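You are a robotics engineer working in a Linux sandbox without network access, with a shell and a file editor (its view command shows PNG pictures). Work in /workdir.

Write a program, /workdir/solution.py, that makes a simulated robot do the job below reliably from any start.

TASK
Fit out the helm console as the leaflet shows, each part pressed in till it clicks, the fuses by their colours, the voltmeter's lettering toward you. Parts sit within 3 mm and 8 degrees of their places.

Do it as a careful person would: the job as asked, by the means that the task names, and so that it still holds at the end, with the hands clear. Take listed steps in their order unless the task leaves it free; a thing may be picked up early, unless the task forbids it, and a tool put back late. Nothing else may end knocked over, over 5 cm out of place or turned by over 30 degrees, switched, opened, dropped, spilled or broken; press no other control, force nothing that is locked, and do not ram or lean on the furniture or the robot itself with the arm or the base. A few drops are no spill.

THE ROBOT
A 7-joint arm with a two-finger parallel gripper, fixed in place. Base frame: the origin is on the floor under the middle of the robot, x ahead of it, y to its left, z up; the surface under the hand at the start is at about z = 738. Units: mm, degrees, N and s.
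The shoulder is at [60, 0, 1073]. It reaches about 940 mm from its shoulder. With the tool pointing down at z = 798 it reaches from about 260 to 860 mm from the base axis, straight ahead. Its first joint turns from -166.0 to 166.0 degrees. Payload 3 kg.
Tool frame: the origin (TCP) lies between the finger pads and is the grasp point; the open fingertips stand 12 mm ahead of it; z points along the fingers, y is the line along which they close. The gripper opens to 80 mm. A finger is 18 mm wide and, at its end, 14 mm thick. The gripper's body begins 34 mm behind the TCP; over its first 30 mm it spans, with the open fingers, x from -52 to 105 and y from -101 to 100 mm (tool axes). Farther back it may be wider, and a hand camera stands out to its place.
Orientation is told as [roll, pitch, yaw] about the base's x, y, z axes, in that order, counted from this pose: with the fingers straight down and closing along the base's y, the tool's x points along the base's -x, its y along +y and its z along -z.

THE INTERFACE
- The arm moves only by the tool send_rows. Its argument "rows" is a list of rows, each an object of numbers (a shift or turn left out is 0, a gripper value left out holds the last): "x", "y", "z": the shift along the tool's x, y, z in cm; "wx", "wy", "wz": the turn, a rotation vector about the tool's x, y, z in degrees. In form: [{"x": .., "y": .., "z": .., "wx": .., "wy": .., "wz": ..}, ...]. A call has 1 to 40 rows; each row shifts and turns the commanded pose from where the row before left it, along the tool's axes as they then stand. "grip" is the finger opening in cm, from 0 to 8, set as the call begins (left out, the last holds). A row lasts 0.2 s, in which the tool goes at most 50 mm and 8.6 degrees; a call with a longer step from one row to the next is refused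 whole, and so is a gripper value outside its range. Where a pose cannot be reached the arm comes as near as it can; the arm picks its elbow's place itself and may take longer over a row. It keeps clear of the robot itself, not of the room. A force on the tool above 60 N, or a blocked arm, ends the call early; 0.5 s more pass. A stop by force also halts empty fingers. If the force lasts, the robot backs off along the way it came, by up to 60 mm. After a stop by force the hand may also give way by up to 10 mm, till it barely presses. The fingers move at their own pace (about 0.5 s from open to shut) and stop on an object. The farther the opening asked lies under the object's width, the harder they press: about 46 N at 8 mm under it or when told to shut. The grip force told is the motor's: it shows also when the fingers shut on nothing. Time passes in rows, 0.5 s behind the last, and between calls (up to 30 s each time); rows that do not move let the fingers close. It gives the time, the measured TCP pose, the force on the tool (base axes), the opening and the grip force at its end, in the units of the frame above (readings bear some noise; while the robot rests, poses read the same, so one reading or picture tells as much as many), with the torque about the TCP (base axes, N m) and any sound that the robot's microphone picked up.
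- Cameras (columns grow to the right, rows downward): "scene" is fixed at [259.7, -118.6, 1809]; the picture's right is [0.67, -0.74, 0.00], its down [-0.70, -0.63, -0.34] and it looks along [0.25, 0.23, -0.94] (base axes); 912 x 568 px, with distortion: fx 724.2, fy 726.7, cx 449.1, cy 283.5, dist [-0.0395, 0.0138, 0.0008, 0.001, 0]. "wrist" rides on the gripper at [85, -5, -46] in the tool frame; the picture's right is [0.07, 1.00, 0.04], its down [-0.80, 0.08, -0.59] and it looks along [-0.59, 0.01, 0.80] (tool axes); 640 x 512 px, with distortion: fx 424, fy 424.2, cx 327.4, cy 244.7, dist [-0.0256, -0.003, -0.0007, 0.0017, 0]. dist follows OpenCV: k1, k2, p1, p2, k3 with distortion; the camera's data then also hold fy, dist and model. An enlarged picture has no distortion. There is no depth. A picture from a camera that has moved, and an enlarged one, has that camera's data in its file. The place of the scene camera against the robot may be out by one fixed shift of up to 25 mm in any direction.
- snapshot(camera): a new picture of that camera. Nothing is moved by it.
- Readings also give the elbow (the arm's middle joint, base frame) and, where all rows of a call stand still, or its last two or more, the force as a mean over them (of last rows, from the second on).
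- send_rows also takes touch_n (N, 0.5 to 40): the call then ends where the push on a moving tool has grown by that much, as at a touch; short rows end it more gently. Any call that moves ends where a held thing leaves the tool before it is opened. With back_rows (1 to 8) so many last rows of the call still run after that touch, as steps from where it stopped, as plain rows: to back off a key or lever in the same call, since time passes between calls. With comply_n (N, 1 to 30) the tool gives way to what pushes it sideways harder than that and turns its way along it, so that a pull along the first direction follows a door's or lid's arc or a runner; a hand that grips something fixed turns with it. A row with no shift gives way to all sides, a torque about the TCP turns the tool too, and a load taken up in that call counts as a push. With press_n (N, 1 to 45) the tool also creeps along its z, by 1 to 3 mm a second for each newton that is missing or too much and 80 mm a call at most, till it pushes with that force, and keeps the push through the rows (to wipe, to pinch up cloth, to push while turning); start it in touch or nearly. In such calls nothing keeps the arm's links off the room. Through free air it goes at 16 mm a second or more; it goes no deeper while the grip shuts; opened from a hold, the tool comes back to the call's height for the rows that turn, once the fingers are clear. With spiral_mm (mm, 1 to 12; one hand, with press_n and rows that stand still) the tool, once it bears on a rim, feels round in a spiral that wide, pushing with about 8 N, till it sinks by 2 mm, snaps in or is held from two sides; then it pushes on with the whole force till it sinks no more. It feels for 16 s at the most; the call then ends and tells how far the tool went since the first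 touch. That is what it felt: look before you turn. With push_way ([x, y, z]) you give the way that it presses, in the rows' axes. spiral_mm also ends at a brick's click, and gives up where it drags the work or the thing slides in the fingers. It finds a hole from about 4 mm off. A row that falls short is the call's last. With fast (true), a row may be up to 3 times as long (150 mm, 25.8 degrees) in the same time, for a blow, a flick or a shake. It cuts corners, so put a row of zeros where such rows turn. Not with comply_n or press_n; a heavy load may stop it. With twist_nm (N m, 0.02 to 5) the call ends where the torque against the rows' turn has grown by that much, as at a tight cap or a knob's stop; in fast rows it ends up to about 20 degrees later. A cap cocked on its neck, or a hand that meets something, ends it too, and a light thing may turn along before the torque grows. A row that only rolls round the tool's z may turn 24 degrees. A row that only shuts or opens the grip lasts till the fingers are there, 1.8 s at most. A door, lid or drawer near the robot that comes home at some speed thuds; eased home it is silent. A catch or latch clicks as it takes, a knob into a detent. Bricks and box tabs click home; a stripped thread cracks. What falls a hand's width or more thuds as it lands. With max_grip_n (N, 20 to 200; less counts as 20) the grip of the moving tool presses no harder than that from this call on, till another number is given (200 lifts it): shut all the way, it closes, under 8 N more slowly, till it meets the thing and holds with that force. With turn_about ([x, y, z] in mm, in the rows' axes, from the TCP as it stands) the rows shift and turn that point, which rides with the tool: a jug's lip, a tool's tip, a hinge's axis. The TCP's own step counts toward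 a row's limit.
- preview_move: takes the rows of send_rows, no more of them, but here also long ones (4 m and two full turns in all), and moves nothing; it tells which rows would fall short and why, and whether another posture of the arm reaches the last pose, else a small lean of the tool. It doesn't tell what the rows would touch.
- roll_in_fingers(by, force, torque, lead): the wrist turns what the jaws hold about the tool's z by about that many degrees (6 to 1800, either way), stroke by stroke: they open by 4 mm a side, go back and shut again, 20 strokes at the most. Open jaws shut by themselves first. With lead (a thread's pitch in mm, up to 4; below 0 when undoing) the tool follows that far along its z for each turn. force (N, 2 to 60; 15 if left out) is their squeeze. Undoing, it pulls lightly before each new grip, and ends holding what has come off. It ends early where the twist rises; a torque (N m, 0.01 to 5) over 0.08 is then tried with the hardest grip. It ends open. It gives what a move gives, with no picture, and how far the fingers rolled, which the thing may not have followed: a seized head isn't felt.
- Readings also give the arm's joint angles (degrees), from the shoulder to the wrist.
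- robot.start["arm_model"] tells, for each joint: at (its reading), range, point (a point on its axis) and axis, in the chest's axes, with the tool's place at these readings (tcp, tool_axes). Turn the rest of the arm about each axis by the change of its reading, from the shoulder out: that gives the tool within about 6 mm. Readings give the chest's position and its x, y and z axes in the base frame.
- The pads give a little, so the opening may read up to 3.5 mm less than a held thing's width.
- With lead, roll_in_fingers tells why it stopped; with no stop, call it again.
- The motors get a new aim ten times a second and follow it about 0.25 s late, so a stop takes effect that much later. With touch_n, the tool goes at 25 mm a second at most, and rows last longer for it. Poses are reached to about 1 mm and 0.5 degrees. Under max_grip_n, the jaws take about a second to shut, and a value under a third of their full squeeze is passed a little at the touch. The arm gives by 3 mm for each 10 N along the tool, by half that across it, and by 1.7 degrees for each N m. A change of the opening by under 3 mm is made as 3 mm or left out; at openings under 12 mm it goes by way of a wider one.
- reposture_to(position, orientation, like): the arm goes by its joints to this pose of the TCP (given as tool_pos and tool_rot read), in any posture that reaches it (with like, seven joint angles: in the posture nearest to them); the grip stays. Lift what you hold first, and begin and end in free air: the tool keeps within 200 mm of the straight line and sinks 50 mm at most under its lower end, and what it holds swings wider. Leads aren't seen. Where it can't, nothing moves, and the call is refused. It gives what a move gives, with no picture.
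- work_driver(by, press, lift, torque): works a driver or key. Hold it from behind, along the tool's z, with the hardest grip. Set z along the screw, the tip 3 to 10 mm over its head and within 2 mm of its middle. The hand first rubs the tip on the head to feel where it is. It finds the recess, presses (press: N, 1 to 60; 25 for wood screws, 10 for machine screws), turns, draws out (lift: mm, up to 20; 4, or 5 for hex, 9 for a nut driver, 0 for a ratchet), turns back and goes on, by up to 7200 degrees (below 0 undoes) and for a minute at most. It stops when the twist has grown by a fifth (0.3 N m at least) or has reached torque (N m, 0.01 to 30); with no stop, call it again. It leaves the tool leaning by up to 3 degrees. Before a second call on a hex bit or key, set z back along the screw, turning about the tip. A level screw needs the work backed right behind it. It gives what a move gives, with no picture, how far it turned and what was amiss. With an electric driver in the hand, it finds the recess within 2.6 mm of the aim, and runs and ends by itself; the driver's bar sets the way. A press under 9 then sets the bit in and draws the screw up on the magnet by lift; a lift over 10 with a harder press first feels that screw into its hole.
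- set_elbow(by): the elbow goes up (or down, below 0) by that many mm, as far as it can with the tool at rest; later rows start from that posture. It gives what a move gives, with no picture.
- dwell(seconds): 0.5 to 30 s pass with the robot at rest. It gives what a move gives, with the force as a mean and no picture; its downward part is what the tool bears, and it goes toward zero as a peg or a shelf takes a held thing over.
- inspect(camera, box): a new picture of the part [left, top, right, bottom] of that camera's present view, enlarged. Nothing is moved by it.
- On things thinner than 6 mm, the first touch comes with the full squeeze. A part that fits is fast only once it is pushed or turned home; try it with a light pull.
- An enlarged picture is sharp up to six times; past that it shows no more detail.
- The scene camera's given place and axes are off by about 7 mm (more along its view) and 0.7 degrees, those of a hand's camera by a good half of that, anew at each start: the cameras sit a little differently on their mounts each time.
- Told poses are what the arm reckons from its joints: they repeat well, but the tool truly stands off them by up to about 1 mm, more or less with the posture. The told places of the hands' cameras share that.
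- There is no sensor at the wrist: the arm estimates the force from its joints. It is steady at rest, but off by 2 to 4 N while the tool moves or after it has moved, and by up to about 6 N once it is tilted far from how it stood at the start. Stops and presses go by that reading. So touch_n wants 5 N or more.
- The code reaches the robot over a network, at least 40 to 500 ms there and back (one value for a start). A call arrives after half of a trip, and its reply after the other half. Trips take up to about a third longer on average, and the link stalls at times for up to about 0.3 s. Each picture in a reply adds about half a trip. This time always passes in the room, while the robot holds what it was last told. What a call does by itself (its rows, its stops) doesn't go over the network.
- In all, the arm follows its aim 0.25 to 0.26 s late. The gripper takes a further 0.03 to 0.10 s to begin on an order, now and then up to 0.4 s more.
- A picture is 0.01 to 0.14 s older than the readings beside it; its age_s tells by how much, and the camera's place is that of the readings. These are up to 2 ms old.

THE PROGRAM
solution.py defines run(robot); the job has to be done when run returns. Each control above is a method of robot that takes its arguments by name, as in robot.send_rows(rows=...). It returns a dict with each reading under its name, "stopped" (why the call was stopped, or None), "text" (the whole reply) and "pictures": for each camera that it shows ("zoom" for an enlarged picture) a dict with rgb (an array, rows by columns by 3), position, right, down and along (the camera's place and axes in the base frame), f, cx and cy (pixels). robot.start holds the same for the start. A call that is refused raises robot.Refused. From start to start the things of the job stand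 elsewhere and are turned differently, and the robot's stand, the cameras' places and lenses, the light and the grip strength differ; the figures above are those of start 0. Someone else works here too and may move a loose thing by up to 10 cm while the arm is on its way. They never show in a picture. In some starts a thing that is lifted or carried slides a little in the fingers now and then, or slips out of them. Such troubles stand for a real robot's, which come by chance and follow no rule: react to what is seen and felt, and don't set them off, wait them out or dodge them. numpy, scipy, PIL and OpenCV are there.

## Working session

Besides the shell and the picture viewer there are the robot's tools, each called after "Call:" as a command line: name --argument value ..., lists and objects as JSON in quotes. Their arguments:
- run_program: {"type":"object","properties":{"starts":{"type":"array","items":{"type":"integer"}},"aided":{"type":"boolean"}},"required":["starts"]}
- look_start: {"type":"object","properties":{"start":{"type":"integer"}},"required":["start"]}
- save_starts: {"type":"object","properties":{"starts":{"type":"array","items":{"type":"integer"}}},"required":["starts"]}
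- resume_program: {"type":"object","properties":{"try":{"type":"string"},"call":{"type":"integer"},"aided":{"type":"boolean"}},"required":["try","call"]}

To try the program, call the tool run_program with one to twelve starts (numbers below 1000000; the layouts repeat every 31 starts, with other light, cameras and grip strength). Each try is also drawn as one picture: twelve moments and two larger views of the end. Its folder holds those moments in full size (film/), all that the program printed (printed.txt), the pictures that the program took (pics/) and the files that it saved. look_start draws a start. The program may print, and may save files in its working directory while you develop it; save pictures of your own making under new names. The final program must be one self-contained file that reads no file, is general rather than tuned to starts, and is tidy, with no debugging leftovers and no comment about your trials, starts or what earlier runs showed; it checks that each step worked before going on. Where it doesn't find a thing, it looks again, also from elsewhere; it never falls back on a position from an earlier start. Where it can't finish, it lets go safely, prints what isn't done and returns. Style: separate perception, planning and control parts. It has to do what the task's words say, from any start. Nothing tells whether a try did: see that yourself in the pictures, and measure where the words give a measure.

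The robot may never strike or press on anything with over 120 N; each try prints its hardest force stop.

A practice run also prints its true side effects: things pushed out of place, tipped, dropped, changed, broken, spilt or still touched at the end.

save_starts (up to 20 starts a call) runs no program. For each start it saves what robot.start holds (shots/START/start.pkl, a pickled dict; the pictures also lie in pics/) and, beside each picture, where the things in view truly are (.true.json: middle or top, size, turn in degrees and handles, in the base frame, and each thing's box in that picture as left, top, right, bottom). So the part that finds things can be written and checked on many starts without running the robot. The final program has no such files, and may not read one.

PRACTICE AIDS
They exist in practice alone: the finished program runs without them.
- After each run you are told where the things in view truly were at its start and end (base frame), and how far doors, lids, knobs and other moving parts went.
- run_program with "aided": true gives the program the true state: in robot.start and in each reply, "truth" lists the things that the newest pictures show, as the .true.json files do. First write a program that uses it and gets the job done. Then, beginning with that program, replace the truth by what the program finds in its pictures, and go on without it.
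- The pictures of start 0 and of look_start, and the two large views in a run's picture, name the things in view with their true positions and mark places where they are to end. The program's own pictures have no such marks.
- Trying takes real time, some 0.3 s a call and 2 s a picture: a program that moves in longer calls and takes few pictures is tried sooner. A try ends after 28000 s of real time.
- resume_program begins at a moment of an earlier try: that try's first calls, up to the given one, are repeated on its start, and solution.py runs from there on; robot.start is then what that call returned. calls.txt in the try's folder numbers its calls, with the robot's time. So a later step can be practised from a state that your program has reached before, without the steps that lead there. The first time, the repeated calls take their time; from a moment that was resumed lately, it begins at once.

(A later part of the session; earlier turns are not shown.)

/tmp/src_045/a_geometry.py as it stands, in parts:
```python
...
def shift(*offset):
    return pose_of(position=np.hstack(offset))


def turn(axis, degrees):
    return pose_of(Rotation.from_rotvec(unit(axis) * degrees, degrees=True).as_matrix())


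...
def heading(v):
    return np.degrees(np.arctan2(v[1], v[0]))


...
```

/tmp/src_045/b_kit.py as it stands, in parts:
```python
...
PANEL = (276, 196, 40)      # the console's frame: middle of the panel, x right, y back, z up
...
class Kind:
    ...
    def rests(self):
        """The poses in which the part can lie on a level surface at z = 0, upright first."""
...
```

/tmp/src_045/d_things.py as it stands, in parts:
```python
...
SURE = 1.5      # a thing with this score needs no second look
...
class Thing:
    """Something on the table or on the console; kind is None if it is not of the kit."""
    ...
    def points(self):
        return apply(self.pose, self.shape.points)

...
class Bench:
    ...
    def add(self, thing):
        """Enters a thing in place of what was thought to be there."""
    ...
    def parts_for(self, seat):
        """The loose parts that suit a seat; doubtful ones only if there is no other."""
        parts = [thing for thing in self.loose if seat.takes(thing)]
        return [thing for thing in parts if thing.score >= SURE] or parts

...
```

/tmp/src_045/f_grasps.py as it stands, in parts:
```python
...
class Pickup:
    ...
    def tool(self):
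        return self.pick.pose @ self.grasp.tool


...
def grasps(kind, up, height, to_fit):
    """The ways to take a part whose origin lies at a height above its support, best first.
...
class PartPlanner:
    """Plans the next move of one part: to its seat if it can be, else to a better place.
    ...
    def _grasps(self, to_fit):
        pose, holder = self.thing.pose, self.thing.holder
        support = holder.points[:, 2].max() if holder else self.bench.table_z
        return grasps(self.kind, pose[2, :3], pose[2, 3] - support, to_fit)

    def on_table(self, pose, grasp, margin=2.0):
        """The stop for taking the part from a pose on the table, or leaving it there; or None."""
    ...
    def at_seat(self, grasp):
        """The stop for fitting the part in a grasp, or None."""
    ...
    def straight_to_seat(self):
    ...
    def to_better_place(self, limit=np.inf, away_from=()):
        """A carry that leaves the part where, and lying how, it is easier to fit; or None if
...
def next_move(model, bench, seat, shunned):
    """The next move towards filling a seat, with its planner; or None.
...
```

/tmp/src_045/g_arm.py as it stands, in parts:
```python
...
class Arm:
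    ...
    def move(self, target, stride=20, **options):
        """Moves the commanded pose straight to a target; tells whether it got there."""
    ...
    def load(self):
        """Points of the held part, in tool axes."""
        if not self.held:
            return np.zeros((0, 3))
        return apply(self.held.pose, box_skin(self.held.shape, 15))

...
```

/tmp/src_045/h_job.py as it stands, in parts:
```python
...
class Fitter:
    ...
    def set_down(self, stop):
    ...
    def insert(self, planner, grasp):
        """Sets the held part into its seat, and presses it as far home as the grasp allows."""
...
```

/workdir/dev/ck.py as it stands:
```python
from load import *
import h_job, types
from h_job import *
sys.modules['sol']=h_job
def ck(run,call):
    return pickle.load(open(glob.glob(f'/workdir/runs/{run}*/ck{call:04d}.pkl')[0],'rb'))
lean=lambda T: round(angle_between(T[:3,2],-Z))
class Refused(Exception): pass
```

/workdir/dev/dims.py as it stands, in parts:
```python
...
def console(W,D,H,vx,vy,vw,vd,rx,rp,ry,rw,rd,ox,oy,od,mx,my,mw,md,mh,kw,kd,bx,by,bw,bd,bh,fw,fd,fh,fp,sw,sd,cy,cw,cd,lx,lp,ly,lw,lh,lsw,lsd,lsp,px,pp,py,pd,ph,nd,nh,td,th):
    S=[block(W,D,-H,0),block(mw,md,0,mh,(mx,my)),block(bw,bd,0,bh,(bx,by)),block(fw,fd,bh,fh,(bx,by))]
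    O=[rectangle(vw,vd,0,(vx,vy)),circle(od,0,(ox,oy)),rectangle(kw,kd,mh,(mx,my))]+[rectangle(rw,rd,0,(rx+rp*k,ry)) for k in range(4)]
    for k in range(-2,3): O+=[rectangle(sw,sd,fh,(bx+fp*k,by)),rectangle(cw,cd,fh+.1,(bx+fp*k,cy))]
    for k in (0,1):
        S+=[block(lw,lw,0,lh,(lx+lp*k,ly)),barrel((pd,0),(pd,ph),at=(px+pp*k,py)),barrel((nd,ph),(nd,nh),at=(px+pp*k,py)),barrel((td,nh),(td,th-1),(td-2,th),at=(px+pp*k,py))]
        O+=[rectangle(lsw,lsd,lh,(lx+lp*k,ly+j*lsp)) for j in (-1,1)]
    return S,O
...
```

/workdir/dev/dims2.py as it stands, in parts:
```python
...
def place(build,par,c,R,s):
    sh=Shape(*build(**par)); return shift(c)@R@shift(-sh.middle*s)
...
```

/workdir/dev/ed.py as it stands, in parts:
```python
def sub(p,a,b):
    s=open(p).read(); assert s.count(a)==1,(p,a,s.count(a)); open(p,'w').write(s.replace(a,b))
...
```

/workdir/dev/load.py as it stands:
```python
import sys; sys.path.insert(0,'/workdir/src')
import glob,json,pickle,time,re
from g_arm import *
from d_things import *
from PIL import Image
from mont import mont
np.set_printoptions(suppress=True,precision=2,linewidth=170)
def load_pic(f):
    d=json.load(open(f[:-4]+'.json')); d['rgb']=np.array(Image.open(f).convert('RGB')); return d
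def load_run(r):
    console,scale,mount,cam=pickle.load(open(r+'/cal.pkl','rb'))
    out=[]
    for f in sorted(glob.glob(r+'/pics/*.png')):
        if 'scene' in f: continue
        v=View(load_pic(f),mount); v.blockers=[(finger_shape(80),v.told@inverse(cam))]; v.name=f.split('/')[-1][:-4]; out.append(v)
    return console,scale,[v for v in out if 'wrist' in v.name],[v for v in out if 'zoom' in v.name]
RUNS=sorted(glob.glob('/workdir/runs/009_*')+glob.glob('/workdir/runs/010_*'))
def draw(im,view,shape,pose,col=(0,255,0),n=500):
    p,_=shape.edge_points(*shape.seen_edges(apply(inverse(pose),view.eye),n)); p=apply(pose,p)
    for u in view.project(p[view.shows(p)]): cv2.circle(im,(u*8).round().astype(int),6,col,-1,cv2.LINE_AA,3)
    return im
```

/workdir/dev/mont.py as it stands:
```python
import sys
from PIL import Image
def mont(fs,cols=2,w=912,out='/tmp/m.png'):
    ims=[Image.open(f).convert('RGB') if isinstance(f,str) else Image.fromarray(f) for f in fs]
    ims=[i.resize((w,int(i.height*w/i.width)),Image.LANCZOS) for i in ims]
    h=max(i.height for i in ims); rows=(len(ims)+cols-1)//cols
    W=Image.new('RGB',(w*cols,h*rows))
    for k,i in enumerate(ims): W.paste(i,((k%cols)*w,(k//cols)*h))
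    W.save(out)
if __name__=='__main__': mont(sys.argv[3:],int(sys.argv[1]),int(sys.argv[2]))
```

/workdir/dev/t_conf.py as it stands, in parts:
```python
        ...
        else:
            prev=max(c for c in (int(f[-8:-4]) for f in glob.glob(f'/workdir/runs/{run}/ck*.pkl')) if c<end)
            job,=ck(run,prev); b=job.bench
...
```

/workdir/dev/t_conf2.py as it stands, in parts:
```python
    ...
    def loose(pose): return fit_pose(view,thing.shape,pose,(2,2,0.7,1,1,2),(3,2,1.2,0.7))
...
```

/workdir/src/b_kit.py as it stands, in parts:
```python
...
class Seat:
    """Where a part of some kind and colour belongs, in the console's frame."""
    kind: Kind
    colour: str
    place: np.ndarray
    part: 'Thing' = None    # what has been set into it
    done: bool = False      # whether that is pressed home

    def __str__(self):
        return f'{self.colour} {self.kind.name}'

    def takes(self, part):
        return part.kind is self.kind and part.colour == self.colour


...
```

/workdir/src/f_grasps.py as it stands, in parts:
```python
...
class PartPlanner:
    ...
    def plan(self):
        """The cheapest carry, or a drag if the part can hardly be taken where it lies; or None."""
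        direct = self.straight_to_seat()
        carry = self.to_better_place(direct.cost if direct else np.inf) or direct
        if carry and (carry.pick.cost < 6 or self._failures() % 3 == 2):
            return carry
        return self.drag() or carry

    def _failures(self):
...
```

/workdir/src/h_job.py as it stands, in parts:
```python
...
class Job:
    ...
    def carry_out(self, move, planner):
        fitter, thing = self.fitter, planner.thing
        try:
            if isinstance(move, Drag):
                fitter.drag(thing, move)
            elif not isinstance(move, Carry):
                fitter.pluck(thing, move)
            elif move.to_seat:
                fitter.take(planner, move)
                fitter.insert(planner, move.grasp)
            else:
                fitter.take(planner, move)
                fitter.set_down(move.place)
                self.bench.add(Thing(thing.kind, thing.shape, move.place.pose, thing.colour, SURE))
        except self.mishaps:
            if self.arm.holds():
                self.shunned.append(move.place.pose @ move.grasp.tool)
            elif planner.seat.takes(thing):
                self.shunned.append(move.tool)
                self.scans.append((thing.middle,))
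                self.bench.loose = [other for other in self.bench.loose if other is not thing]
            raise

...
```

```bash
cd /workdir/dev; cat > /tmp/t1.py <<'E'
import sys; sys.path.insert(0,'/workdir/dev')
from ck import *
np.set_printoptions(suppress=True, precision=3, linewidth=170)
job,=ck('046',335)
b=job.bench; seat=next(s for s in b.seats if not s.done)
th=b.parts_for(seat)[0]
p=PartPlanner(job.arm.model,b,th,seat,job.shunned)
print(th.pose, b.table_z, th.pose[2,3]-b.table_z)
print('table',b.table)
for g in p._grasps(True):
    pk=p.on_table(th.pose,g); pl=p.at_seat(g)
    print(round(g.cost,2), round(g.width,1), lean(th.pose@g.tool), g.tool[:3,3], pk and round(pk.cost,2), pl and (round(pl.cost,2), round(pl.proud,2)))
for rest in p.kind.rests[1:]:
    print('rest',rest[2])
    for g in grasps(p.kind,rest[2,:3],rest[2,3],True):
        pl=p.at_seat(g)
        print('  ',round(g.cost,2), round(g.width,1), lean(rest@g.tool), g.tool[:3,3], pl and (round(pl.cost,2), round(pl.proud,2)))
E
python3 /tmp/t1.py
```

```text
[[  0.007  -0.985   0.173 265.704]
 [  0.042   0.174   0.984 514.902]
 [ -0.999   0.      0.043 735.599]
 [  0.      0.      0.      1.   ]] 732.75577531123 2.842833083889559
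table [[  0.621   0.784   0.001 488.561]
 [ -0.784   0.621  -0.001 366.24 ]
 [ -0.002  -0.      1.    732.756]
 [  0.      0.      0.      1.   ]]
0.0 20.0 0 [-8.906  0.     7.566] 0.0 None
0.0 20.0 0 [-8.906  0.     7.566] 0.01 None
0.23 20.0 10 [-10.308   0.      8.554] 0.0 None
0.23 20.0 10 [-10.308   0.      8.554] 0.04 None
0.33 20.0 10 [-10.263   0.      9.436] 0.0 None
0.33 20.0 10 [-10.263   0.      9.436] 0.0 None
1.05 20.0 20 [-11.303   0.     10.255] 0.06 None
1.05 20.0 20 [-11.303   0.     10.255] 0.08 None
1.46 20.0 20 [-11.215   0.     10.961] 0.0 None
1.46 20.0 20 [-11.215   0.     10.961] 0.0 None
1.92 20.0 28 [-11.785   0.     11.352] 0.91 None
1.92 20.0 28 [-11.785   0.     11.352] 1.51 None
2.24 20.0 28 [-11.664   0.     11.9  ] 0.0 (np.float64(11.01), np.float64(0.91))
2.24 20.0 28 [-11.664   0.     11.9  ] 0.0 (np.float64(9.31), np.float64(0.91))
2.58 20.0 34 [-11.813   0.     12.428] 0.0 (np.float64(10.39), np.float64(0.45))
2.58 20.0 34 [-11.813   0.     12.428] 0.0 (np.float64(8.85), np.float64(0.45))
2.72 20.0 40 [-11.798   0.     12.799] 0.0 (np.float64(5.91), np.float64(0.45))
2.76 20.0 45 [-11.662   0.     12.985] 0.0 (np.float64(4.35), np.float64(0.45))
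2.81 20.0 49 [-11.472   0.     13.052] None (np.float64(4.17), np.float64(0.45))
2.87 20.0 34 [-11.957   0.     12.005] 3.57 None
2.87 20.0 34 [-11.957   0.     12.005] 3.09 None
2.93 20.0 52 [-11.482   0.     13.054] None (np.float64(0.91), np.float64(0.0))
rest [-0.999  0.     0.043  2.379]
   0.0 20.0 0 [-9.37   0.     7.566] None
   0.0 20.0 0 [-9.37   0.     7.566] None
   0.27 20.0 10 [-10.771   0.      8.554] None
   0.27 20.0 10 [-10.771   0.      8.554] None
   0.52 20.0 10 [-10.726   0.      9.436] None
   0.52 20.0 10 [-10.726   0.      9.436] None
   1.21 20.0 20 [-11.766   0.     10.255] None
   1.21 20.0 20 [-11.766   0.     10.255] None
   1.78 20.0 20 [-11.678   0.     10.961] None
   1.78 20.0 20 [-11.678   0.     10.961] None
   2.08 20.0 28 [-12.248   0.     11.352] None
   2.08 20.0 28 [-12.248   0.     11.352] None
   2.57 20.0 28 [-12.127   0.     11.9  ] (np.float64(11.01), np.float64(0.91))
   2.57 20.0 28 [-12.127   0.     11.9  ] (np.float64(9.31), np.float64(0.91))
   2.87 20.0 34 [-12.276   0.     12.428] (np.float64(10.39), np.float64(0.45))
   2.87 20.0 34 [-12.276   0.     12.428] (np.float64(8.85), np.float64(0.45))
   2.94 20.0 45 [-12.125   0.     12.985] (np.float64(4.35), np.float64(0.45))
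   2.95 20.0 40 [-12.261   0.     12.799] (np.float64(5.91), np.float64(0.45))
   2.98 20.0 49 [-11.935   0.     13.052] (np.float64(1.04), np.float64(0.0))
   3.05 20.0 34 [-12.42    0.     12.005] None
   3.05 20.0 34 [-12.42    0.     12.005] None
   3.13 20.0 52 [-11.945   0.     13.054] (np.float64(0.91), np.float64(0.0))
rest [-0.     0.    -1.    13.376]
rest [0.    1.    0.029 9.961]
   0.1 4.8 0 [0.    3.875 7.399] None
   0.1 4.8 0 [0.    3.875 7.399] None
   0.33 4.8 10 [0.    5.24  9.295] None
   0.33 4.8 10 [0.    5.27  8.707] None
   0.33 4.8 10 [0.    5.24  9.295] None
   0.33 4.8 10 [0.    5.27  8.707] None
   0.67 4.8 20 [ 0.     6.199 10.85 ] None
   0.67 4.8 20 [ 0.     6.199 10.85 ] None
   0.74 4.8 20 [ 0.     6.258 10.379] None
   0.74 4.8 20 [ 0.     6.258 10.379] None
   1.07 4.8 28 [ 0.     6.654 11.816] None
   1.07 4.8 28 [ 0.     6.654 11.816] None
   1.32 4.8 28 [ 0.     6.735 11.45 ] None
   1.32 4.8 28 [ 0.     6.735 11.45 ] None
   1.36 4.8 34 [ 0.     6.807 12.365] None
   1.36 4.8 34 [ 0.     6.807 12.365] None
   1.63 4.8 40 [ 0.     6.796 12.758] None
   1.81 4.8 34 [ 0.     6.903 12.083] None
   1.81 4.8 34 [ 0.     6.903 12.083] None
   1.85 4.8 45 [ 0.     6.662 12.962] None
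   2.02 4.8 49 [ 0.     6.474 13.044] (np.float64(5.74), np.float64(3.18))
   2.21 4.8 52 [ 0.     6.886 13.058] (np.float64(5.13), np.float64(3.18))
   2.32 4.8 40 [ 0.     6.907 12.562] None
   2.71 4.8 45 [ 0.     6.784 12.841] None
   2.82 4.8 55 [ 0.    10.374 13.03 ] (np.float64(4.93), np.float64(3.18))
   3.0 4.8 49 [ 0.     6.604 12.982] None
   3.24 4.8 52 [ 0.     7.021 13.041] None
   3.63 4.8 58 [ 0.    13.815 12.962] (np.float64(4.81), np.float64(3.18))
   3.87 4.8 55 [ 0.    10.515 13.058] None
```

```bash
cd /workdir; diff -rq src /tmp/src_045; grep -n "\.table\b\|table_z" src/d_things.py; sed -n '/^class Room/,$p' src/d_things.py
```

```text
35:        self.table = np.median(tint[plan.seen & ~covered], axis=0) - self.grey
41:        along = tint @ unit(self.table)
42:        across = np.linalg.norm(tint - along[..., None] * unit(self.table), axis=-1)
49:        usual = np.linalg.norm(self.table)
67:        beyond = np.maximum(-along, along - np.linalg.norm(self.table))
115:        self.table = table
137:        view = max(views, key=lambda v: v.pose[:3, 2] @ self.table[:3, 1])
138:        fits = [fit_pose(view, LEAFLET, self.table @ shift(x, y, 0), (30, 30, 0, 0, 0, 10),
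145:        places = apply(inverse(self.table), points)[..., :2]
327:        self.table = console @ shift(0, 0, -PANEL[2] * scale)
329:        self.room = Room(views, self.table, self.palette)
339:    def table_z(self):
340:        return self.table[2, 3]
369:        plan = Plan(view, shift(middle[:2], self.table_z), (-radius,) * 2, (radius,) * 2, step)
378:        reach = 1.15 * (view.eye[2] - self.table_z)
379:        ahead = (view.on_level(view.centre, self.table_z) - view.eye) * (1, 1, 0)
class Room:
    """The table's edges, the walls behind them and the leaflet, measured about the console."""

    WALL_GAP = 15

    def __init__(self, views, table, palette):
        plans = [Plan(view, table, (-800, -420), (700, 560), 2) for view in views]
        bare = grown(np.any([palette.bare(plan) for plan in plans], axis=0), -4, 4)
        xs, ys = plans[0].places[0, :, 0], plans[0].places[:, 0, 1]
        self.table = table
        self.low = -np.array([self._edge(-xs[::-1], bare.mean(0)[::-1], 580),
                              self._edge(-ys[::-1], bare.mean(1)[::-1])])
        self.high = np.array([self._edge(xs, bare.mean(0)),
                              self._edge(ys, bare[:, np.abs(xs) > 280].mean(1))])
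        walls = [block(400, 3000, -500, 1200, (self.high[0] + self.WALL_GAP + 200, 0)),
                 block(3000, 400, -500, 1200, (0, self.high[1] + 200)),
                 block(400, 3000, -500, 200, (self.low[0] - 200, 0))]
        leaflet, (width, height) = self._find_leaflet(views), LEAFLET_SIZE
        self.boxes = [box_around(wall, table) for wall in walls] + [
            box_around(block(width, 300, 0, height, (0, 149)), leaflet @ LEAFLET_LEAN, 3)]
        stand = [apply(LEAFLET_LEAN, block(width + 10, 8, -3, height + 4)),
                 rectangle(width + 10, 1, 0, (0, 0.6 * height))]
        self.blockers = [(Shape([np.vstack(stand)]), leaflet)]

    @staticmethod
    def _edge(places, share, beyond=180):
        """The place where the share of bare table drops most."""
        drop = -ndimage.gaussian_filter1d(share, 2, order=1)
        return places[np.where(places > beyond, drop, -1).argmax()]

    def _find_leaflet(self, views):
        view = max(views, key=lambda v: v.pose[:3, 2] @ self.table[:3, 1])
        fits = [fit_pose(view, LEAFLET, self.table @ shift(x, y, 0), (30, 30, 0, 0, 0, 10),
                         (20, 14, 10, 7, 5, 3, 2))
                for x in range(-200, 201, 25) for y in range(140, int(self.high[1]) - 130, 30)]
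        return max(fits, key=lambda fit: fit[1])[0]

    def holds(self, points, margin):
        """Which points are over the table, at least margin from its edges."""
        places = apply(inverse(self.table), points)[..., :2]
        return np.all((places > self.low + margin) & (places < self.high - margin), axis=-1)


def blobs(plan, palette):
    """Masks of the things that stand out from the table; mere shade has no sharp edge."""
    cell = 1 / plan.step
    other = grown(plan.seen & ~palette.bare(plan), 1.5 * cell, -1.5 * cell)
    labels, count = ndimage.label(grown(ndimage.binary_fill_holes(other), -cell, cell))
    logs = np.log(plan.rgb + 8)
    jump = cv2.morphologyEx(logs, cv2.MORPH_GRADIENT, np.ones((2 * round(cell) + 1,) * 2)).max(2)
    sharp = (jump > 0.17) & grown(plan.seen, -3 * cell)
    areas = np.bincount(labels.ravel(), minlength=count + 1) * plan.step ** 2
    edges = np.bincount(labels[sharp], minlength=count + 1) * plan.step ** 2
    return [labels == k for k in range(1, count + 1) if areas[k] > 60 and edges[k] > 25]


def pieces(mask):
    """A blob cut at its narrowest neck."""
    depth = ndimage.distance_transform_edt(mask)
    for level in np.linspace(0.1, 0.8, 15) * depth.max():
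        cores = ndimage.label(depth > level)[0]
        thick = np.unique(cores[depth > 1.15 * level + 2])
        if len(thick) > 1:
            nearest = ndimage.distance_transform_edt(~np.isin(cores, thick), return_indices=True)[1]
            return [mask & (cores[tuple(nearest)] == core) for core in thick]
    return []


SURE = 1.5      # a thing with this score needs no second look


@dataclass(eq=False)
class Thing:
    """Something on the table or on the console; kind is None if it is not of the kit."""
    kind: Kind
    shape: Shape
    pose: np.ndarray
    colour: str = None
    score: float = 0.0      # how well its shape fitted, up to 2
    holder: 'Thing' = None
    sight: float = 0.0      # how good the picture was in which it was examined

    @property
    def middle(self):
        return apply(self.pose, self.shape.middle)

    @property
    def points(self):
        return apply(self.pose, self.shape.points)

    def is_like(self, other):
        """Whether both are the same part of the kit, lying alike in the same place."""
        return (self.kind and self.kind.holds
                and (self.kind, self.colour) == (other.kind, other.colour)
                and KDTree(other.points).query(self.points)[0].max() < 3)


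def overlap(a, b):
    return np.count_nonzero(a & b) / max(np.count_nonzero(a | b), 1)


def centroid(mask):
    moments = cv2.moments(mask.view(np.uint8))
    return np.array([moments['m10'], moments['m01']]) / max(moments['m00'], 1)


def likely_poses(plan, mask, kind):
    """The resting poses in which a kind of part would best cover a blob: (overlap, pose)."""
    middle, area = centroid(mask), np.count_nonzero(mask)
    found = []
    for rest in kind.rests:
        period = 360 if abs(rest[2, 2]) < 0.99 else 360 // (kind.spins or 360)
        place, tried = plan.low + middle * plan.step, []
        for yaw in range(0, period, 5 if kind.shape.radius > 50 else 12):
            for _ in range(3 if not tried else 2):
                pose = plan.frame @ shift(place, 0) @ turn(Z, yaw) @ rest
                covered = plan.outline(kind.shape, pose) & plan.seen
                place = place + (middle - centroid(covered)) * plan.step * covered.any()
            tried.append((overlap(covered, mask), pose))
            if not 0.45 < np.count_nonzero(covered) / area < 3:
                break
        found += [now for before, now, after
                  in zip(tried[-1:] + tried, tried, tried[1:] + tried[:1])
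                  if now[0] >= max(before[0], after[0]) - 0.01]
    return sorted(found, key=lambda f: -f[0])


ON_TABLE = np.array([6, 6, 0.05, 0.05, 0.05, 15])       # how far a thing's pose may be off
IN_HAND = np.array([0.4, 0.5, 0.4, 0.4, 1, 0.4])


def fit_on_table(view, shape, pose):
    """Refines the place and the turn of a thing that rests on the table."""
    if shape.radius < 50:
        return fit_pose(view, shape, pose, ON_TABLE, (3, 2, 1.2, 0.7), count=180)
    pose = fit_pose(view, shape, pose, ON_TABLE, (7, 5, 3))[0]
    fits = {slide: fit_pose(view, shape, pose @ shift(slide, 0, 0), ON_TABLE, (4, 2, 1.2, 0.7))
            for slide in range(-18, 19, 6)}         # long sides tell nothing of the ends
    return fits[max(fits, key=lambda slide: fits[slide][1] - 0.02 * (slide != 0))]


def fit_in_hand(view, shape, pose, tool, downs):
    """Refines the pose of a held part; gives it with its agreement.

    The part may have turned between the pads, or slid along one of the downs (in tool axes).
    """
    def fit(slide=(0, 0, 0), spin=0.0, aside=(0, 0)):
        guess = tool @ shift(slide) @ turn(Y, spin) @ inverse(tool) @ pose
        found, agreement = fit_pose(view, shape, shift(view.pose[:3, :2] @ aside) @ guess, IN_HAND,
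                                    (1.5, 1, 0.7, 0.5, 0.5), tool[:3, :3], 500, tool[:3, 3])
        change = np.linalg.norm(slide) + abs(spin)
        drift = apart(tool, found @ inverse(guess) @ tool)[0]
        return agreement - 0.1 * drift ** 2 - 0.16 * (change > 0) - 0.004 * change, found, agreement

    fits = [fit(aside=aside) for aside in itertools.product((0, -0.8, 0.8), repeat=2)]
    fits += [fit(spin=spin) for spin in (-14, -7, 7, 14)]
    fits += [fit(slide * unit(down * (1, 0, 1))) for down in downs for slide in range(2, 23, 2)]
    return max(fits, key=lambda found: found[0])[1:]


def squeezed(held, gap):
    """The shape of a soft part between the fingers."""
    width = np.ptp(held.points[:, 1])
    squash = inverse(held.pose) @ np.diag([1, min(1, (gap + 0.7) / width), 1, 1]) @ held.pose
    return Shape([apply(squash, solid) for solid in held.shape.solids])


def identify(plan, mask, palette, kinds):
    """The part of the kit that best explains a blob, or None."""
    coloured, hue = palette.is_coloured(plan.rgb[mask], 0.12), palette.colour(plan.rgb[mask])
    guesses = []
    for kind in kinds:
        plain = any(colour not in palette.HUES for colour in kind.colours)
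        suits = hue in kind.colours if coloured else plain
        if plain or hue in kind.colours:
            doubt = 0.25 * (not suits) - 0.1 * ('clear' in kind.colours)
            guesses += [(cover - doubt, doubt, kind, pose)
                        for cover, pose in likely_poses(plan, mask, kind)[:24]]
    best, least = None, max([0.75] + [guess[0] for guess in guesses]) - 0.25
    for promise, doubt, kind, pose in sorted(guesses, key=lambda guess: -guess[0]):
        if promise > least + (0.15 if best and best.score > 1.6 else 0):
            pose, agreement = fit_on_table(plan.view, kind.shape, pose)
            outline = plan.outline(kind.shape, pose)
            hidden = 1 - overlap(outline, outline & plan.seen)
            doubt += 0.6 * hidden + (0.3 if 'clear' in kind.colours else 0.1) * (pose[2, 2] < -0.9)
            score = agreement + overlap(outline & plan.seen, mask) - doubt
            if score > (best.score if best else 1.25):
                colour = 'black' if 'black' in kind.colours else hue
                best = Thing(kind, kind.shape, pose, colour, score)
    if best:
        best.colour = palette.paint(plan.view, best) or best.colour
    return best


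def unknown(plan, mask):
    """A box that stands for a blob which is not of the kit."""
    at, size, yaw = cv2.minAreaRect(plan.places[mask].astype(np.float32))
    return Thing(None, Shape([block(*np.add(size, 1), 0, min(max(size), 45))]),
                 plan.frame @ shift(at, 0) @ turn(Z, yaw))


def fuses_in_card(view, card, palette, kind, scale):
    """The fuses that stand in the slots of their card."""
    for slot in CARD_SLOTS:
        pose = (shift(card.middle) @ turn(Z, heading(card.pose[:3, 0]))
                @ shift(np.array(slot) * scale - card.shape.middle))
        plan = Plan(view, pose, (-25, -25), (25, 25), 0.5)
        body = plan.outline(Shape(kind.shape.solids[:2]), pose)
        white = plan.outline(card.shape, card.pose) & ~body & plan.seen
        if white.any() and overlap(body, body & plan.seen) > 0.5:
            if colour := palette.colour_against(plan.rgb[body & plan.seen], plan.rgb[white]):
                yield Thing(kind, kind.shape, pose, colour, SURE, card)


class Bench:
    """What is known of the console, the room and the things on the table."""

    def __init__(self, console, scale, views):
        self.console, self.scale, self.shape = console, scale, CONSOLE.scaled(scale)
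        self.feet = FEET.scaled(scale)
        self.kinds = {kind.name: kind.scaled(scale) for kind in KINDS}
        self.table = console @ shift(0, 0, -PANEL[2] * scale)
        self.palette = Palette(views[0], console, self.shape)
        self.room = Room(views, self.table, self.palette)
        self.loose, self.first_view = [], views[0]
        self.sought = None      # the seat whose part is being searched for
        marks = apply(console, scale * np.mean(COLOUR_MARKS, axis=1))
        seen = np.array([view.shows(marks) for view in views])
        rgb = np.vstack([view.sample(view.project(marks)[None]) for view in views])
        colours = [self.palette.colour(rgb[seen[:, k], k]) for k in range(len(marks))]
        self.steps = leaflet_steps(self.kinds, scale, colours)

    @property
    def table_z(self):
        return self.table[2, 3]

    @property
    def seats(self):
        return [seat for step in self.steps for seat in step]

    @property
    def fitted(self):
        return [seat.part for seat in self.seats if seat.part]

    @property
    def lying_about(self):
        """The kinds of thing that may still lie on the table."""
        return [kind for kind in self.kinds.values()
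                if not kind.holds or any(s.kind is kind and not s.part for s in self.seats)]

    def fixtures(self):
        """Shape and pose of all that stands fixed on the table."""
        return ([(self.shape, self.console), (self.feet, self.console)] + self.room.blockers
                + [(thing.shape, thing.pose) for thing in self.fitted])

    def blockers(self, without=None):
        """Shape and pose of the fixtures and of the loose things whose shapes are known."""
        return self.fixtures() + [(thing.shape, thing.pose) for thing in self.loose
                                  if thing.kind and thing is not without]

    def table_plan(self, view, middle, radius, step):
        """A plan of the open table about a point."""
        view.blockers += self.fixtures()
        plan = Plan(view, shift(middle[:2], self.table_z), (-radius,) * 2, (radius,) * 2, step)
        plan.seen = grown(plan.seen & self.room.holds(plan.to_space(plan.places), 3), -1.5 / step)
        return plan

    def update(self, view, enlarge):
        """Forgets the things that a picture shows to be gone, and adds those that are new.

        enlarge(point, radius) gives an enlarged picture from the same place.
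        """
        reach = 1.15 * (view.eye[2] - self.table_z)
        ahead = (view.on_level(view.centre, self.table_z) - view.eye) * (1, 1, 0)
        middle = view.eye + unit(ahead) * min(np.linalg.norm(ahead), reach / 2)
        plan = self.table_plan(view, middle, min(260, reach), 1)
        from_eye = plan.to_space(plan.places) - view.eye
        plan.seen &= np.linalg.norm(from_eye[..., :2], axis=2) < reach
        plan.seen[[0, -1]] = plan.seen[:, [0, -1]] = False
        masks = blobs(plan, self.palette)
        taken = np.any(masks + [~plan.seen], axis=0)
        known = np.zeros_like(taken)
        for thing in list(self.loose):
            outline = plan.outline(thing.shape, thing.pose)
            if not outline.any():
                continue
            inside = not (outline[[0, -1]].any() or outline[:, [0, -1]].any())
            opaque = thing.kind and thing.colour != 'clear'
            doubtful = inside and taken[outline].mean() < (0.7 if opaque else 0.15)
            if doubtful and not (thing.kind and self.confirm(thing, enlarge)):
                self.loose.remove(thing)
            elif thing.score >= SURE or thing.sight > 0.87 * self._sight(plan, outline):
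                known |= outline
        for mask in masks:
            if np.count_nonzero(grown(mask & ~grown(known, 4), -2, 2)) > max(50, 0.2 * mask.sum()):
                self._examine(plan, mask, enlarge)
        self._drop_doubles(plan, taken)

    def _drop_doubles(self, plan, taken):
        """Forgets the unknown things that turn out to be glimpses of the kit's parts."""
        outlines = {thing: plan.outline(thing.shape, thing.pose) for thing in self.loose}
        kit = np.zeros_like(taken)
        for thing, outline in outlines.items():
            kit |= outline & bool(thing.kind)
        other = taken & ~grown(kit, 4)
        self.loose = [thing for thing, outline in outlines.items()
                      if thing.kind or overlap(outline, outline & kit) < 0.3
                      or overlap(outline, outline & other) > 0.15]

    def confirm(self, thing, enlarge):
        """Looks closely at a known thing and corrects its pose and colour; false if it is gone."""
        view = enlarge(thing.middle, thing.shape.radius + 6)
        view.blockers += self.blockers(without=thing)
        if EdgeMatch(view, thing.shape, thing.pose, 1, 100).share_shown < 0.35:
            return True
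        pose, agreement = fit_on_table(view, thing.shape, thing.pose)
        if agreement <= 0.5:        # from close by, the arm's error in height shows
            pose, agreement = fit_pose(view, thing.shape, thing.pose, (2, 2, 0.7, 0, 0, 2),
                                       (3, 2, 1.2, 0.7))
            pose = shift(0, 0, thing.pose[2, 3] - pose[2, 3]) @ pose
        if agreement > 0.5:
            thing.pose = pose
            thing.colour = self.palette.paint(view, thing) or thing.colour
        return agreement > 0.5

    @staticmethod
    def _sight(plan, mask):
        """How well a blob is seen: the nearer, the steeper and the less hidden, the better."""
        point = plan.to_space(plan.places[mask].mean(0))
        rim = grown(np.pad(mask, 5), 5) & ~np.pad(mask, 5)
        openness = max(0, np.pad(plan.seen, 5)[rim].mean() - 0.5) * 2
        return plan.view.pixels_per_mm(point) * unit(plan.view.eye - point)[2] ** 2 * openness

    def _examine(self, plan, mask, enlarge):
        places, sight = plan.places[mask].astype(np.float32), self._sight(plan, mask)
        middle, radius = cv2.minEnclosingCircle(places)
        middle, found = plan.to_space(np.array(middle)), []
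        if sight and radius < 110:
            view = enlarge(middle, radius + 14)
            found = self.recognise(view, middle, radius + 14)
            if found and view.shows(found[0].points).mean() < 0.9:
                found[0].score, sight = min(found[0].score, SURE - 0.05), 0.6 * sight
        for thing in found or [unknown(plan, mask)]:
            thing.sight = sight
            self.add(thing)

    def recognise(self, view, middle, radius):
        """The things of the kit that an enlarged picture shows at a point."""
        plan = self.table_plan(view, middle, radius, max(0.5, radius / 90))
        inner = np.linalg.norm(plan.places, axis=2) < radius - 14
        mask = max(blobs(plan, self.palette), key=lambda m: np.sum(m & inner), default=None)
        if mask is None:
            return []
        if not (thing := identify(plan, mask, self.palette, self.lying_about)):
            return self._tell_apart(plan, mask) if self.sought else []
        if thing.kind.name == 'fuse card' and abs(thing.pose[2, 2]) > 0.9:
            fuses = fuses_in_card(view, thing, self.palette, self.kinds['fuse'], self.scale)
            return [thing, *fuses]
        return [thing]

    def _tell_apart(self, plan, mask):
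        """The things that touch each other in a blob, if the part that is sought is among them."""
        things = [identify(plan, piece, self.palette, self.lying_about) or unknown(plan, piece)
                  for piece in pieces(mask)]
        return things if any(self.sought.takes(t) and t.score >= SURE for t in things) else []

    def stray(self, view, seat):
        """A seat's part that has fallen onto the console, as a box round what has changed there
        since the first view; or None."""
        view.blockers += [(thing.shape, thing.pose) for thing in self.fitted]
        height, half = np.ptp(seat.kind.shape.points, axis=0).min(), self.shape.high[:2] - 4
        before, now = (Plan(v, self.console @ shift(0, 0, height / 2), -half, half, 1)
                       for v in (self.first_view, view))
        change = np.log(now.rgb + 8) - np.log(before.rgb + 8)
        change = np.abs(change - np.median(change, axis=(0, 1))).max(2)
        new = change > (0.15 if seat.colour == 'clear' else 0.45)
        new = grown(new & grown(before.seen & now.seen, -3), -1, 1)
        labels = ndimage.label(grown(new, 12))[0][new]
        places = now.places[new][labels == np.bincount(labels, minlength=1).argmax()]
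        if len(places) < 50:
            return None
        at, size, yaw = cv2.minAreaRect(places.astype(np.float32))
        return Thing(seat.kind, Shape([block(*np.add(size, 1), 0, height)]),
                     self.console @ shift(at, 0) @ turn(Z, yaw), seat.colour)

    def add(self, thing):
        """Enters a thing in place of what was thought to be there."""
        def clashes(a, b):
            place = apply(inverse(a.pose), (*b.middle[:2], a.middle[2]))
            return np.all((place > a.shape.low - 2) & (place < a.shape.high + 2))

        rivals = [other for other in self.loose if other is not thing.holder
                  and (clashes(thing, other) or clashes(other, thing))]
        if len(rivals) == 1 and thing.is_like(rivals[0]):
            rivals[0].score, rivals[0].sight = max(thing.score, rivals[0].score), thing.sight
        elif thing.kind or not any(other.kind for other in rivals):
            self.loose = [other for other in self.loose if other not in rivals] + [thing]

    def parts_for(self, seat):
        """The loose parts that suit a seat; doubtful ones only if there is no other."""
        parts = [thing for thing in self.loose if seat.takes(thing)]
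        return [thing for thing in parts if thing.score >= SURE] or parts

    def is_short_of(self, seat):
        """Whether fewer parts like this seat's are known than are still needed."""
        needed = sum(seat.takes(other) and not other.part for other in self.seats)
        return sum(map(seat.takes, self.loose)) < needed
```

```bash
cd /workdir/dev; cat ed.py; ls; python3 - <<'E'
from ed import *
sub(D,"""        self.table = console @ shift(0, 0, -PANEL[2] * scale)
""","""        self.table = shift(console[:3, 3] - PANEL[2] * scale * Z) @ turn(Z, heading(console[:3, 0]))
""")
sub(B,"""    done: bool = False      # whether that is pressed home
""","""    done: bool = False      # whether that is pressed home
    regrasps: int = 0       # how often a part for it was laid down to be taken anew
""")
sub(F,"""        \"\"\"The cheapest carry, or a drag if the part can hardly be taken where it lies; or None.\"\"\"
        direct = self.straight_to_seat()
        carry = self.to_better_place(direct.cost if direct else np.inf) or direct
""","""        \"\"\"The cheapest carry, or a drag if the part can hardly be taken where it lies; or None.

        Each regrasp has to promise more than the one before it.
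        \"\"\"
        direct, gain = self.straight_to_seat(), self.seat.regrasps ** 2 / 2
        carry = self.to_better_place(direct.cost - gain if direct else np.inf) or direct
""")
sub(H,"""                fitter.set_down(move.place)
                self.bench.add(""","""                fitter.set_down(move.place)
                planner.seat.regrasps += 1
                self.bench.add(""")
E
awk 'length>100' ../src/*.py; ls -d ../runs/04* | wc -l; du -sh ../runs; df -h /workdir | tail -1
```

```text
def sub(p,a,b):
    s=open(p).read(); assert s.count(a)==1,(p,a,s.count(a)); open(p,'w').write(s.replace(a,b))
def span(p,a,b,new):
    s=open(p).read(); assert s.count(a)==1,(p,a,s.count(a)); i=s.index(a); j=s.index(b,i) if b else len(s); open(p,'w').write(s[:i]+new+s[j:])
A,B,C,D,E,F,G,H=['/workdir/src/'+n+'.py' for n in 'a_geometry b_kit c_vision d_things e_planning f_grasps g_arm h_job'.split()]
base0.py
build.py
ck.py
console0.pkl
consoles.pkl
dims.py
dims2.py
e1.py
e2.py
e3.py
e4.py
e60.py
ed.py
edge0.py
fd.py
fd2.py
ft.py
ih.py
inject.py
inst.pkl
lat.py
lg
load.py
mont.py
ortho0.py
pic.py
replay.py
rs
sm
t1.py
t10.py
t11.py
t12.py
t13.py
t14.py
t15.py
t16.py
t17.py
t18.py
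t2.py
t20.py
t21.py
t22.py
t23.py
t3.py
t30.py
t31.py
t32.py
t33.py
t34.py
t35.py
t36.py
t37.py
t38.py
t4.py
t40.py
t41.py
t42.py
t43.py
t44.py
t45.py
t46.py
t47.py
t48.py
t49.py
t5.py
t50.py
t51.py
t52.py
t6.py
t60.py
t61.py
t62.py
t63.py
t7.py
t8.py
t9.py
t_conf.py
t_conf2.py
t_rake.py
taps.py
trace.py
x1.py
x2.py
x3.py
x4.py
zooms0.pkl
zooms1.pkl
52
17G	../runs
/dev/vda        252G   19G   63G  23% /
```

```bash
cd /workdir/dev; cat > plansim.py <<'E'
import sys, os; sys.path.insert(0,'/workdir/dev')
os.environ['OMP_NUM_THREADS']=os.environ['OPENBLAS_NUM_THREADS']='1'
from ck import *
for d in sys.argv[1:]:
    cks=sorted(glob.glob(d+'/ck*.pkl'))
    job,=pickle.load(open(cks[1],'rb'))
    b=job.bench
    b.table=b.room.table=shift(b.console[:3,3]-PANEL[2]*b.scale*Z)@turn(Z,heading(b.console[:3,0]))
    for t in b.loose:
        if t.kind and not t.holder: t.pose=shift(0,0,b.table_z-t.points[:,2].min())@t.pose
    out=[]
    for seat in b.seats:
        s=''
        while not seat.part and len(s)<8:
            r=next_move(job.arm.model,b,seat,[])
            if not r: s+='X'; break
            m,p=r; t=p.thing
            if isinstance(m,Drag): t.pose=shift(m.way)@t.pose; s+='d'
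            elif m.to_seat:
                b.loose.remove(t); seat.part=replace(t,pose=b.console@shift(seat.place)); seat.done=True; s+='S%.0f'%m.cost+('p' if m.place.proud and not t.kind.stands else '')
            else:
                b.loose.remove(t); b.add(Thing(t.kind,t.shape,m.place.pose,t.colour,SURE)); p.seat.regrasps+=1; s+='r' if p.seat is seat else 'c'
        out.append(seat.kind.name[:2]+':'+s)
    print(d.split('/')[-1],' '.join(out),flush=True)
E
L=($(ls -d ../runs/046* ../runs/044* ../runs/042* ../runs/041*)); echo ${#L[@]}
(printf '%s\n' "${L[@]}" | xargs -P2 -n1 python3 plansim.py > /tmp/plansim.txt 2>&1 &) ; sleep 560; cat /tmp/plansim.txt
```

```text
37
041_start214 fu: fu:rS5 fu:rS5 fu:rS5 fu:rS5 co:S0 re:S3 re:S4 sw:S0 vo:S1 bo:S1 bo:S1 ro:S5 ro:rS4 ro:rrS0 ro:rS4 ou:S0
041_start215 fu: fu:S5 fu:drS4 fu:rS4 fu:drS4 co:S1 re:rS3 re:rS3 sw:S0 vo:S0 bo:S0 bo:S3 ro:S4 ro:S4 ro:rrS0 ro:rS3 ou:S0
041_start217 fu:S5 fu:rS5 fu:rS5 fu:rS5 fu:rS5 co:S1 re:S3 re:S4 sw:S0 vo:S0 bo:S1 bo:S0 ro:S4 ro:S5 ro:rrS0 ro:rS4 ou:S0
041_start216 fu:X fu:S6 fu:rS4 fu:rS4 fu:S8 co:dS0 re:S3 re:rS3 sw:S0 vo:S1 bo:S0 bo:S0 ro:rS4 ro:rS4 ro:drrS0 ro:dS4 ou:S0
041_start218 fu:S4 fu:S6 fu:S5 fu:rS4 fu:rS4 co:dS2 re:rS3 re:rS3 sw:S0 vo:S0 bo:S0 bo:S0 ro:rS3 ro:rS3 ro:drS0 ro:S4 ou:S0
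041_start219 fu:S4 fu:rS4 fu:S4 fu:rS4 fu:drS4 co:S0 re:rS4 re:rS4 sw:S0 vo:S0 bo:S1 bo:S0 ro:rS3 ro:rS3 ro:rrS0 ro:rS3 ou:S0
041_start220 fu:S5 fu:S2 fu:rS5 fu:rS5 fu:rS5 co:S0 re:S4 re:S0 sw:S0 vo:S0 bo:S0 bo:S0 ro:S4 ro:S4 ro:rS0 ro:S4 ou:S0
041_start222 fu:S5 fu:S2 fu:rS5 fu:rS5 fu:rS5 co:S1 re:S3 re:rS3 sw:S0 vo:S0 bo:S1 bo:S0 ro:rS4 ro:rS4 ro:rrS0 ro:rS4 ou:S0
041_start221 fu:S4 fu:rS4 fu:rS4 fu:rS4 fu:rS4 co:dS0 re:S4 re:rS3 sw:S0 vo:S1 bo:S0 bo:S1 ro:S4 ro:rS0 ro:rrS0 ro:drS4 ou:S0
041_start224 fu: fu:rS4 fu:rS5 fu:rS4 fu:rS5 co:S0 re:rS3 re:rS3 sw:S1 vo:S0 bo:S0 bo:S0 ro:S4 ro:S4 ro:rrS0 ro:rS4 ou:S0
041_start223 fu:S4 fu:rS4 fu:rS4 fu:rS4 fu:drS4 co:S1 re:S4 re:rS3 sw:S0 vo:S0 bo:S0 bo:S1 ro:S4 ro:rS3 ro:rS5 ro:rS3 ou:S4
041_start225 fu:S4 fu:rS4 fu:rS4 fu:rS4 fu:rS4 co:dS0 re:S4 re:rS3 sw:S9 vo:S1 bo:S2 bo:S0 ro:S4 ro:rS3 ro:drrS0 ro:rS3 ou:S0
042_start226 fu:S4 fu:rS4 fu:rS4 fu:S8 fu:rS4 co:S0 re:S6 re:rS4 sw:dS1 vo:S0 bo:S0 bo:S0 ro:S4 ro:rS3 ro:rrS0 ro:S4 ou:S0
042_start216 fu: fu:S6 fu:rS4 fu:rS5 fu:S8 co:dS0 re:S3 re:rS3 sw:S0 vo:S1 bo:S0 bo:S0 ro:rS4 ro:rS4 ro:drrS0 ro:dS4 ou:S0
042_start227 fu:S4 fu:rS5 fu:S4 fu:rS4 fu:rS4 co:dS0 re:S3 re:rS4 sw:S0 vo:S1 bo:S0 bo:S0 ro:rS4 ro:rS4 ro:rrS0 ro:S4 ou:S0
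042_start228 fu:S5 fu:rS4 fu:drS4 fu:rS5 fu:rS4 co:S0 re:S3 re:S4 sw:S0 vo:S0 bo:S0 bo:rS0 ro:S4 ro:S4 ro:drS0 ro:rS4 ou:S1
042_start229 fu:S4 fu:rS4 fu:rS4 fu:rS4 fu:rS4 co:cdS0 re:S4 re:rS3 sw:S0 vo:S0 bo:S0 bo:S1 ro:S4 ro:rS0 ro:rrS0 ro:S3 ou:S0
```

```bash
cd /workdir; python3 dev/mont.py 3 600 $(for d in runs/045*; do ls $d/pics/*.png | sort -t/ -k4 -n | tail -1; done); sleep 500; tail -n +18 /tmp/plansim.txt
```

```text
042_start230 fu: fu:S2 fu:rS4 fu:S2 fu:rS4 co:S0 re:rS3 re:rS3 sw:S0 vo:S0 bo:S0 bo:S0 ro:S4 ro:rS4 ro:drrS0 ro:S4 ou:S0
042_start231 fu: fu:rS5 fu:rS4 fu:rS4 fu:X co:S0 re:S4 re:rS3 sw:S1 vo:S2 bo:S1 bo:S0 ro:S4 ro:S6 ro:rrS0 ro:rS3 ou:S0
042_start233 fu:S5 fu:S6 fu:rS5 fu:rS5 fu:rS5 co:S0 re:S3 re:rS3 sw:S4 vo:S0 bo:S0 bo:S0 ro:S4 ro:S5 ro:rS0 ro:S4 ou:S0
042_start232 fu:S5 fu:rS5 fu:rS5 fu:rS5 fu:rS5 co:S0 re:S4 re:rS3 sw:S0 vo:S0 bo:S0 bo:S0 ro:S4 ro:rS4 ro:rrS0 ro:rS4 ou:S0
042_start235 fu:S4 fu:rS4 fu:S5 fu:rS5 fu:rS5 co:X re:rS3 re:rS4 sw:S0 vo:S0 bo:S0 bo:S1 ro:S4 ro:S4 ro:rS0 ro:S4 ou:S1
042_start234 fu:S4 fu:rS4 fu:rS4 fu:rS4 fu:rS5 co:S1 re:S4 re:drS3 sw:S0 vo:S0 bo:S1 bo:S0 ro:S4 ro:S4 ro:rS0 ro:rS4 ou:S0
044_start227 fu:S4 fu:rS5 fu:S4 fu:rS4 fu:rS4 co:dS0 re:S3 re:rS4 sw:S0 vo:S1 bo:S0 bo:S0 ro:rS4 ro:rS4 ro:rrS0 ro:S4 ou:S0
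042_start236 fu:S4 fu:rS4 fu:rS5 fu:S4 fu:rS4 co:S0 re:S3 re:S5 sw:S0 vo:S1 bo:S0 bo:S0 ro:rS3 ro:rS3 ro:drrS0 ro:S3 ou:S0
044_start235 fu:S4 fu:rS5 fu:S5 fu:rS5 fu:rS5 co:X re:rS3 re:rS4 sw:S0 vo:S0 bo:S0 bo:S1 ro:S4 ro:S4 ro:rS0 ro:S4 ou:S1
044_start238 fu:S5 fu:S2 fu:rS5 fu:rS5 fu:rS5 co:S0 re:S4 re:S4 sw:S0 vo:S0 bo:S0 bo:S0 ro:S4 ro:S4 ro:rS0 ro:rS4 ou:S0
044_start237 fu:S5 fu:rS5 fu:rS5 fu:S6 fu:rS5 co:dS0 re:rS3 re:rS3 sw:S0 vo:S0 bo:S1 bo:S0 ro:S4 ro:S5 ro:rrS0 ro:S4 ou:S0
044_start240 fu:S5 fu:S5 fu:drS5 fu:rS4 fu:drS5 co:S0 re:S4 re:rS3 sw:S0 vo:S0 bo:S0 bo:S0 ro:rS4 ro:rS4 ro:rrS0 ro:rS4 ou:S0
044_start239 fu: fu:rS4 fu:rS4 fu:S4 fu:rS4 co:S0 re:rS3 re:rS3 sw:S3 vo:S0 bo:S0 bo:S0 ro:rS4 ro:rS4 ro:drS0 ro:S4 ou:S0
044_start241 fu:S5 fu:rS5 fu:S4 fu:rS4 fu:rS4 co:S4 re:S4 re:S5 sw:S0 vo:S0 bo:S1 bo:S0 ro:S4 ro:rS4 ro:rrS0 ro:S4 ou:S1
044_start242 fu:X fu:rS4 fu:rS4 fu:rS4 fu:rS4 co:S1 re:rS3 re:rS3 sw:S0 vo:S0 bo:S0 bo:S0 ro:S4 ro:rS3 ro:rrS0 ro:rS3 ou:S0
044_start243 fu:S4 fu:rS5 fu:rS4 fu:rS5 fu:rS4 co:S0 re:rS4 re:rS4 sw:S0 vo:S0 bo:S0 bo:S0 ro:S4 ro:rS3 ro:rrS0 ro:S4 ou:S0
044_start245 fu:S5 fu:rS5 fu:rS5 fu:rS5 fu:rS5 co:S0 re:S3 re:S4 sw:S0 vo:S1 bo:S1 bo:S1 ro:S5 ro:rS4 ro:rrS0 ro:rS4 ou:X
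044_start244 fu:S5 fu:rS5 fu:rS5 fu:rS5 fu:rS5 co:dS0 re:S4 re:rS3 sw:S0 vo:S0 bo:S0 bo:S0 ro:S4 ro:rS4 ro:rrS0 ro:rS4 ou:S0
044_start246 fu: fu:S5 fu:X fu:rS4 fu:drS4 co:S1 re:rS3 re:rS3 sw:S0 vo:S0 bo:S0 bo:S3 ro:S4 ro:S4 ro:rrS0 ro:rS3 ou:S0
```

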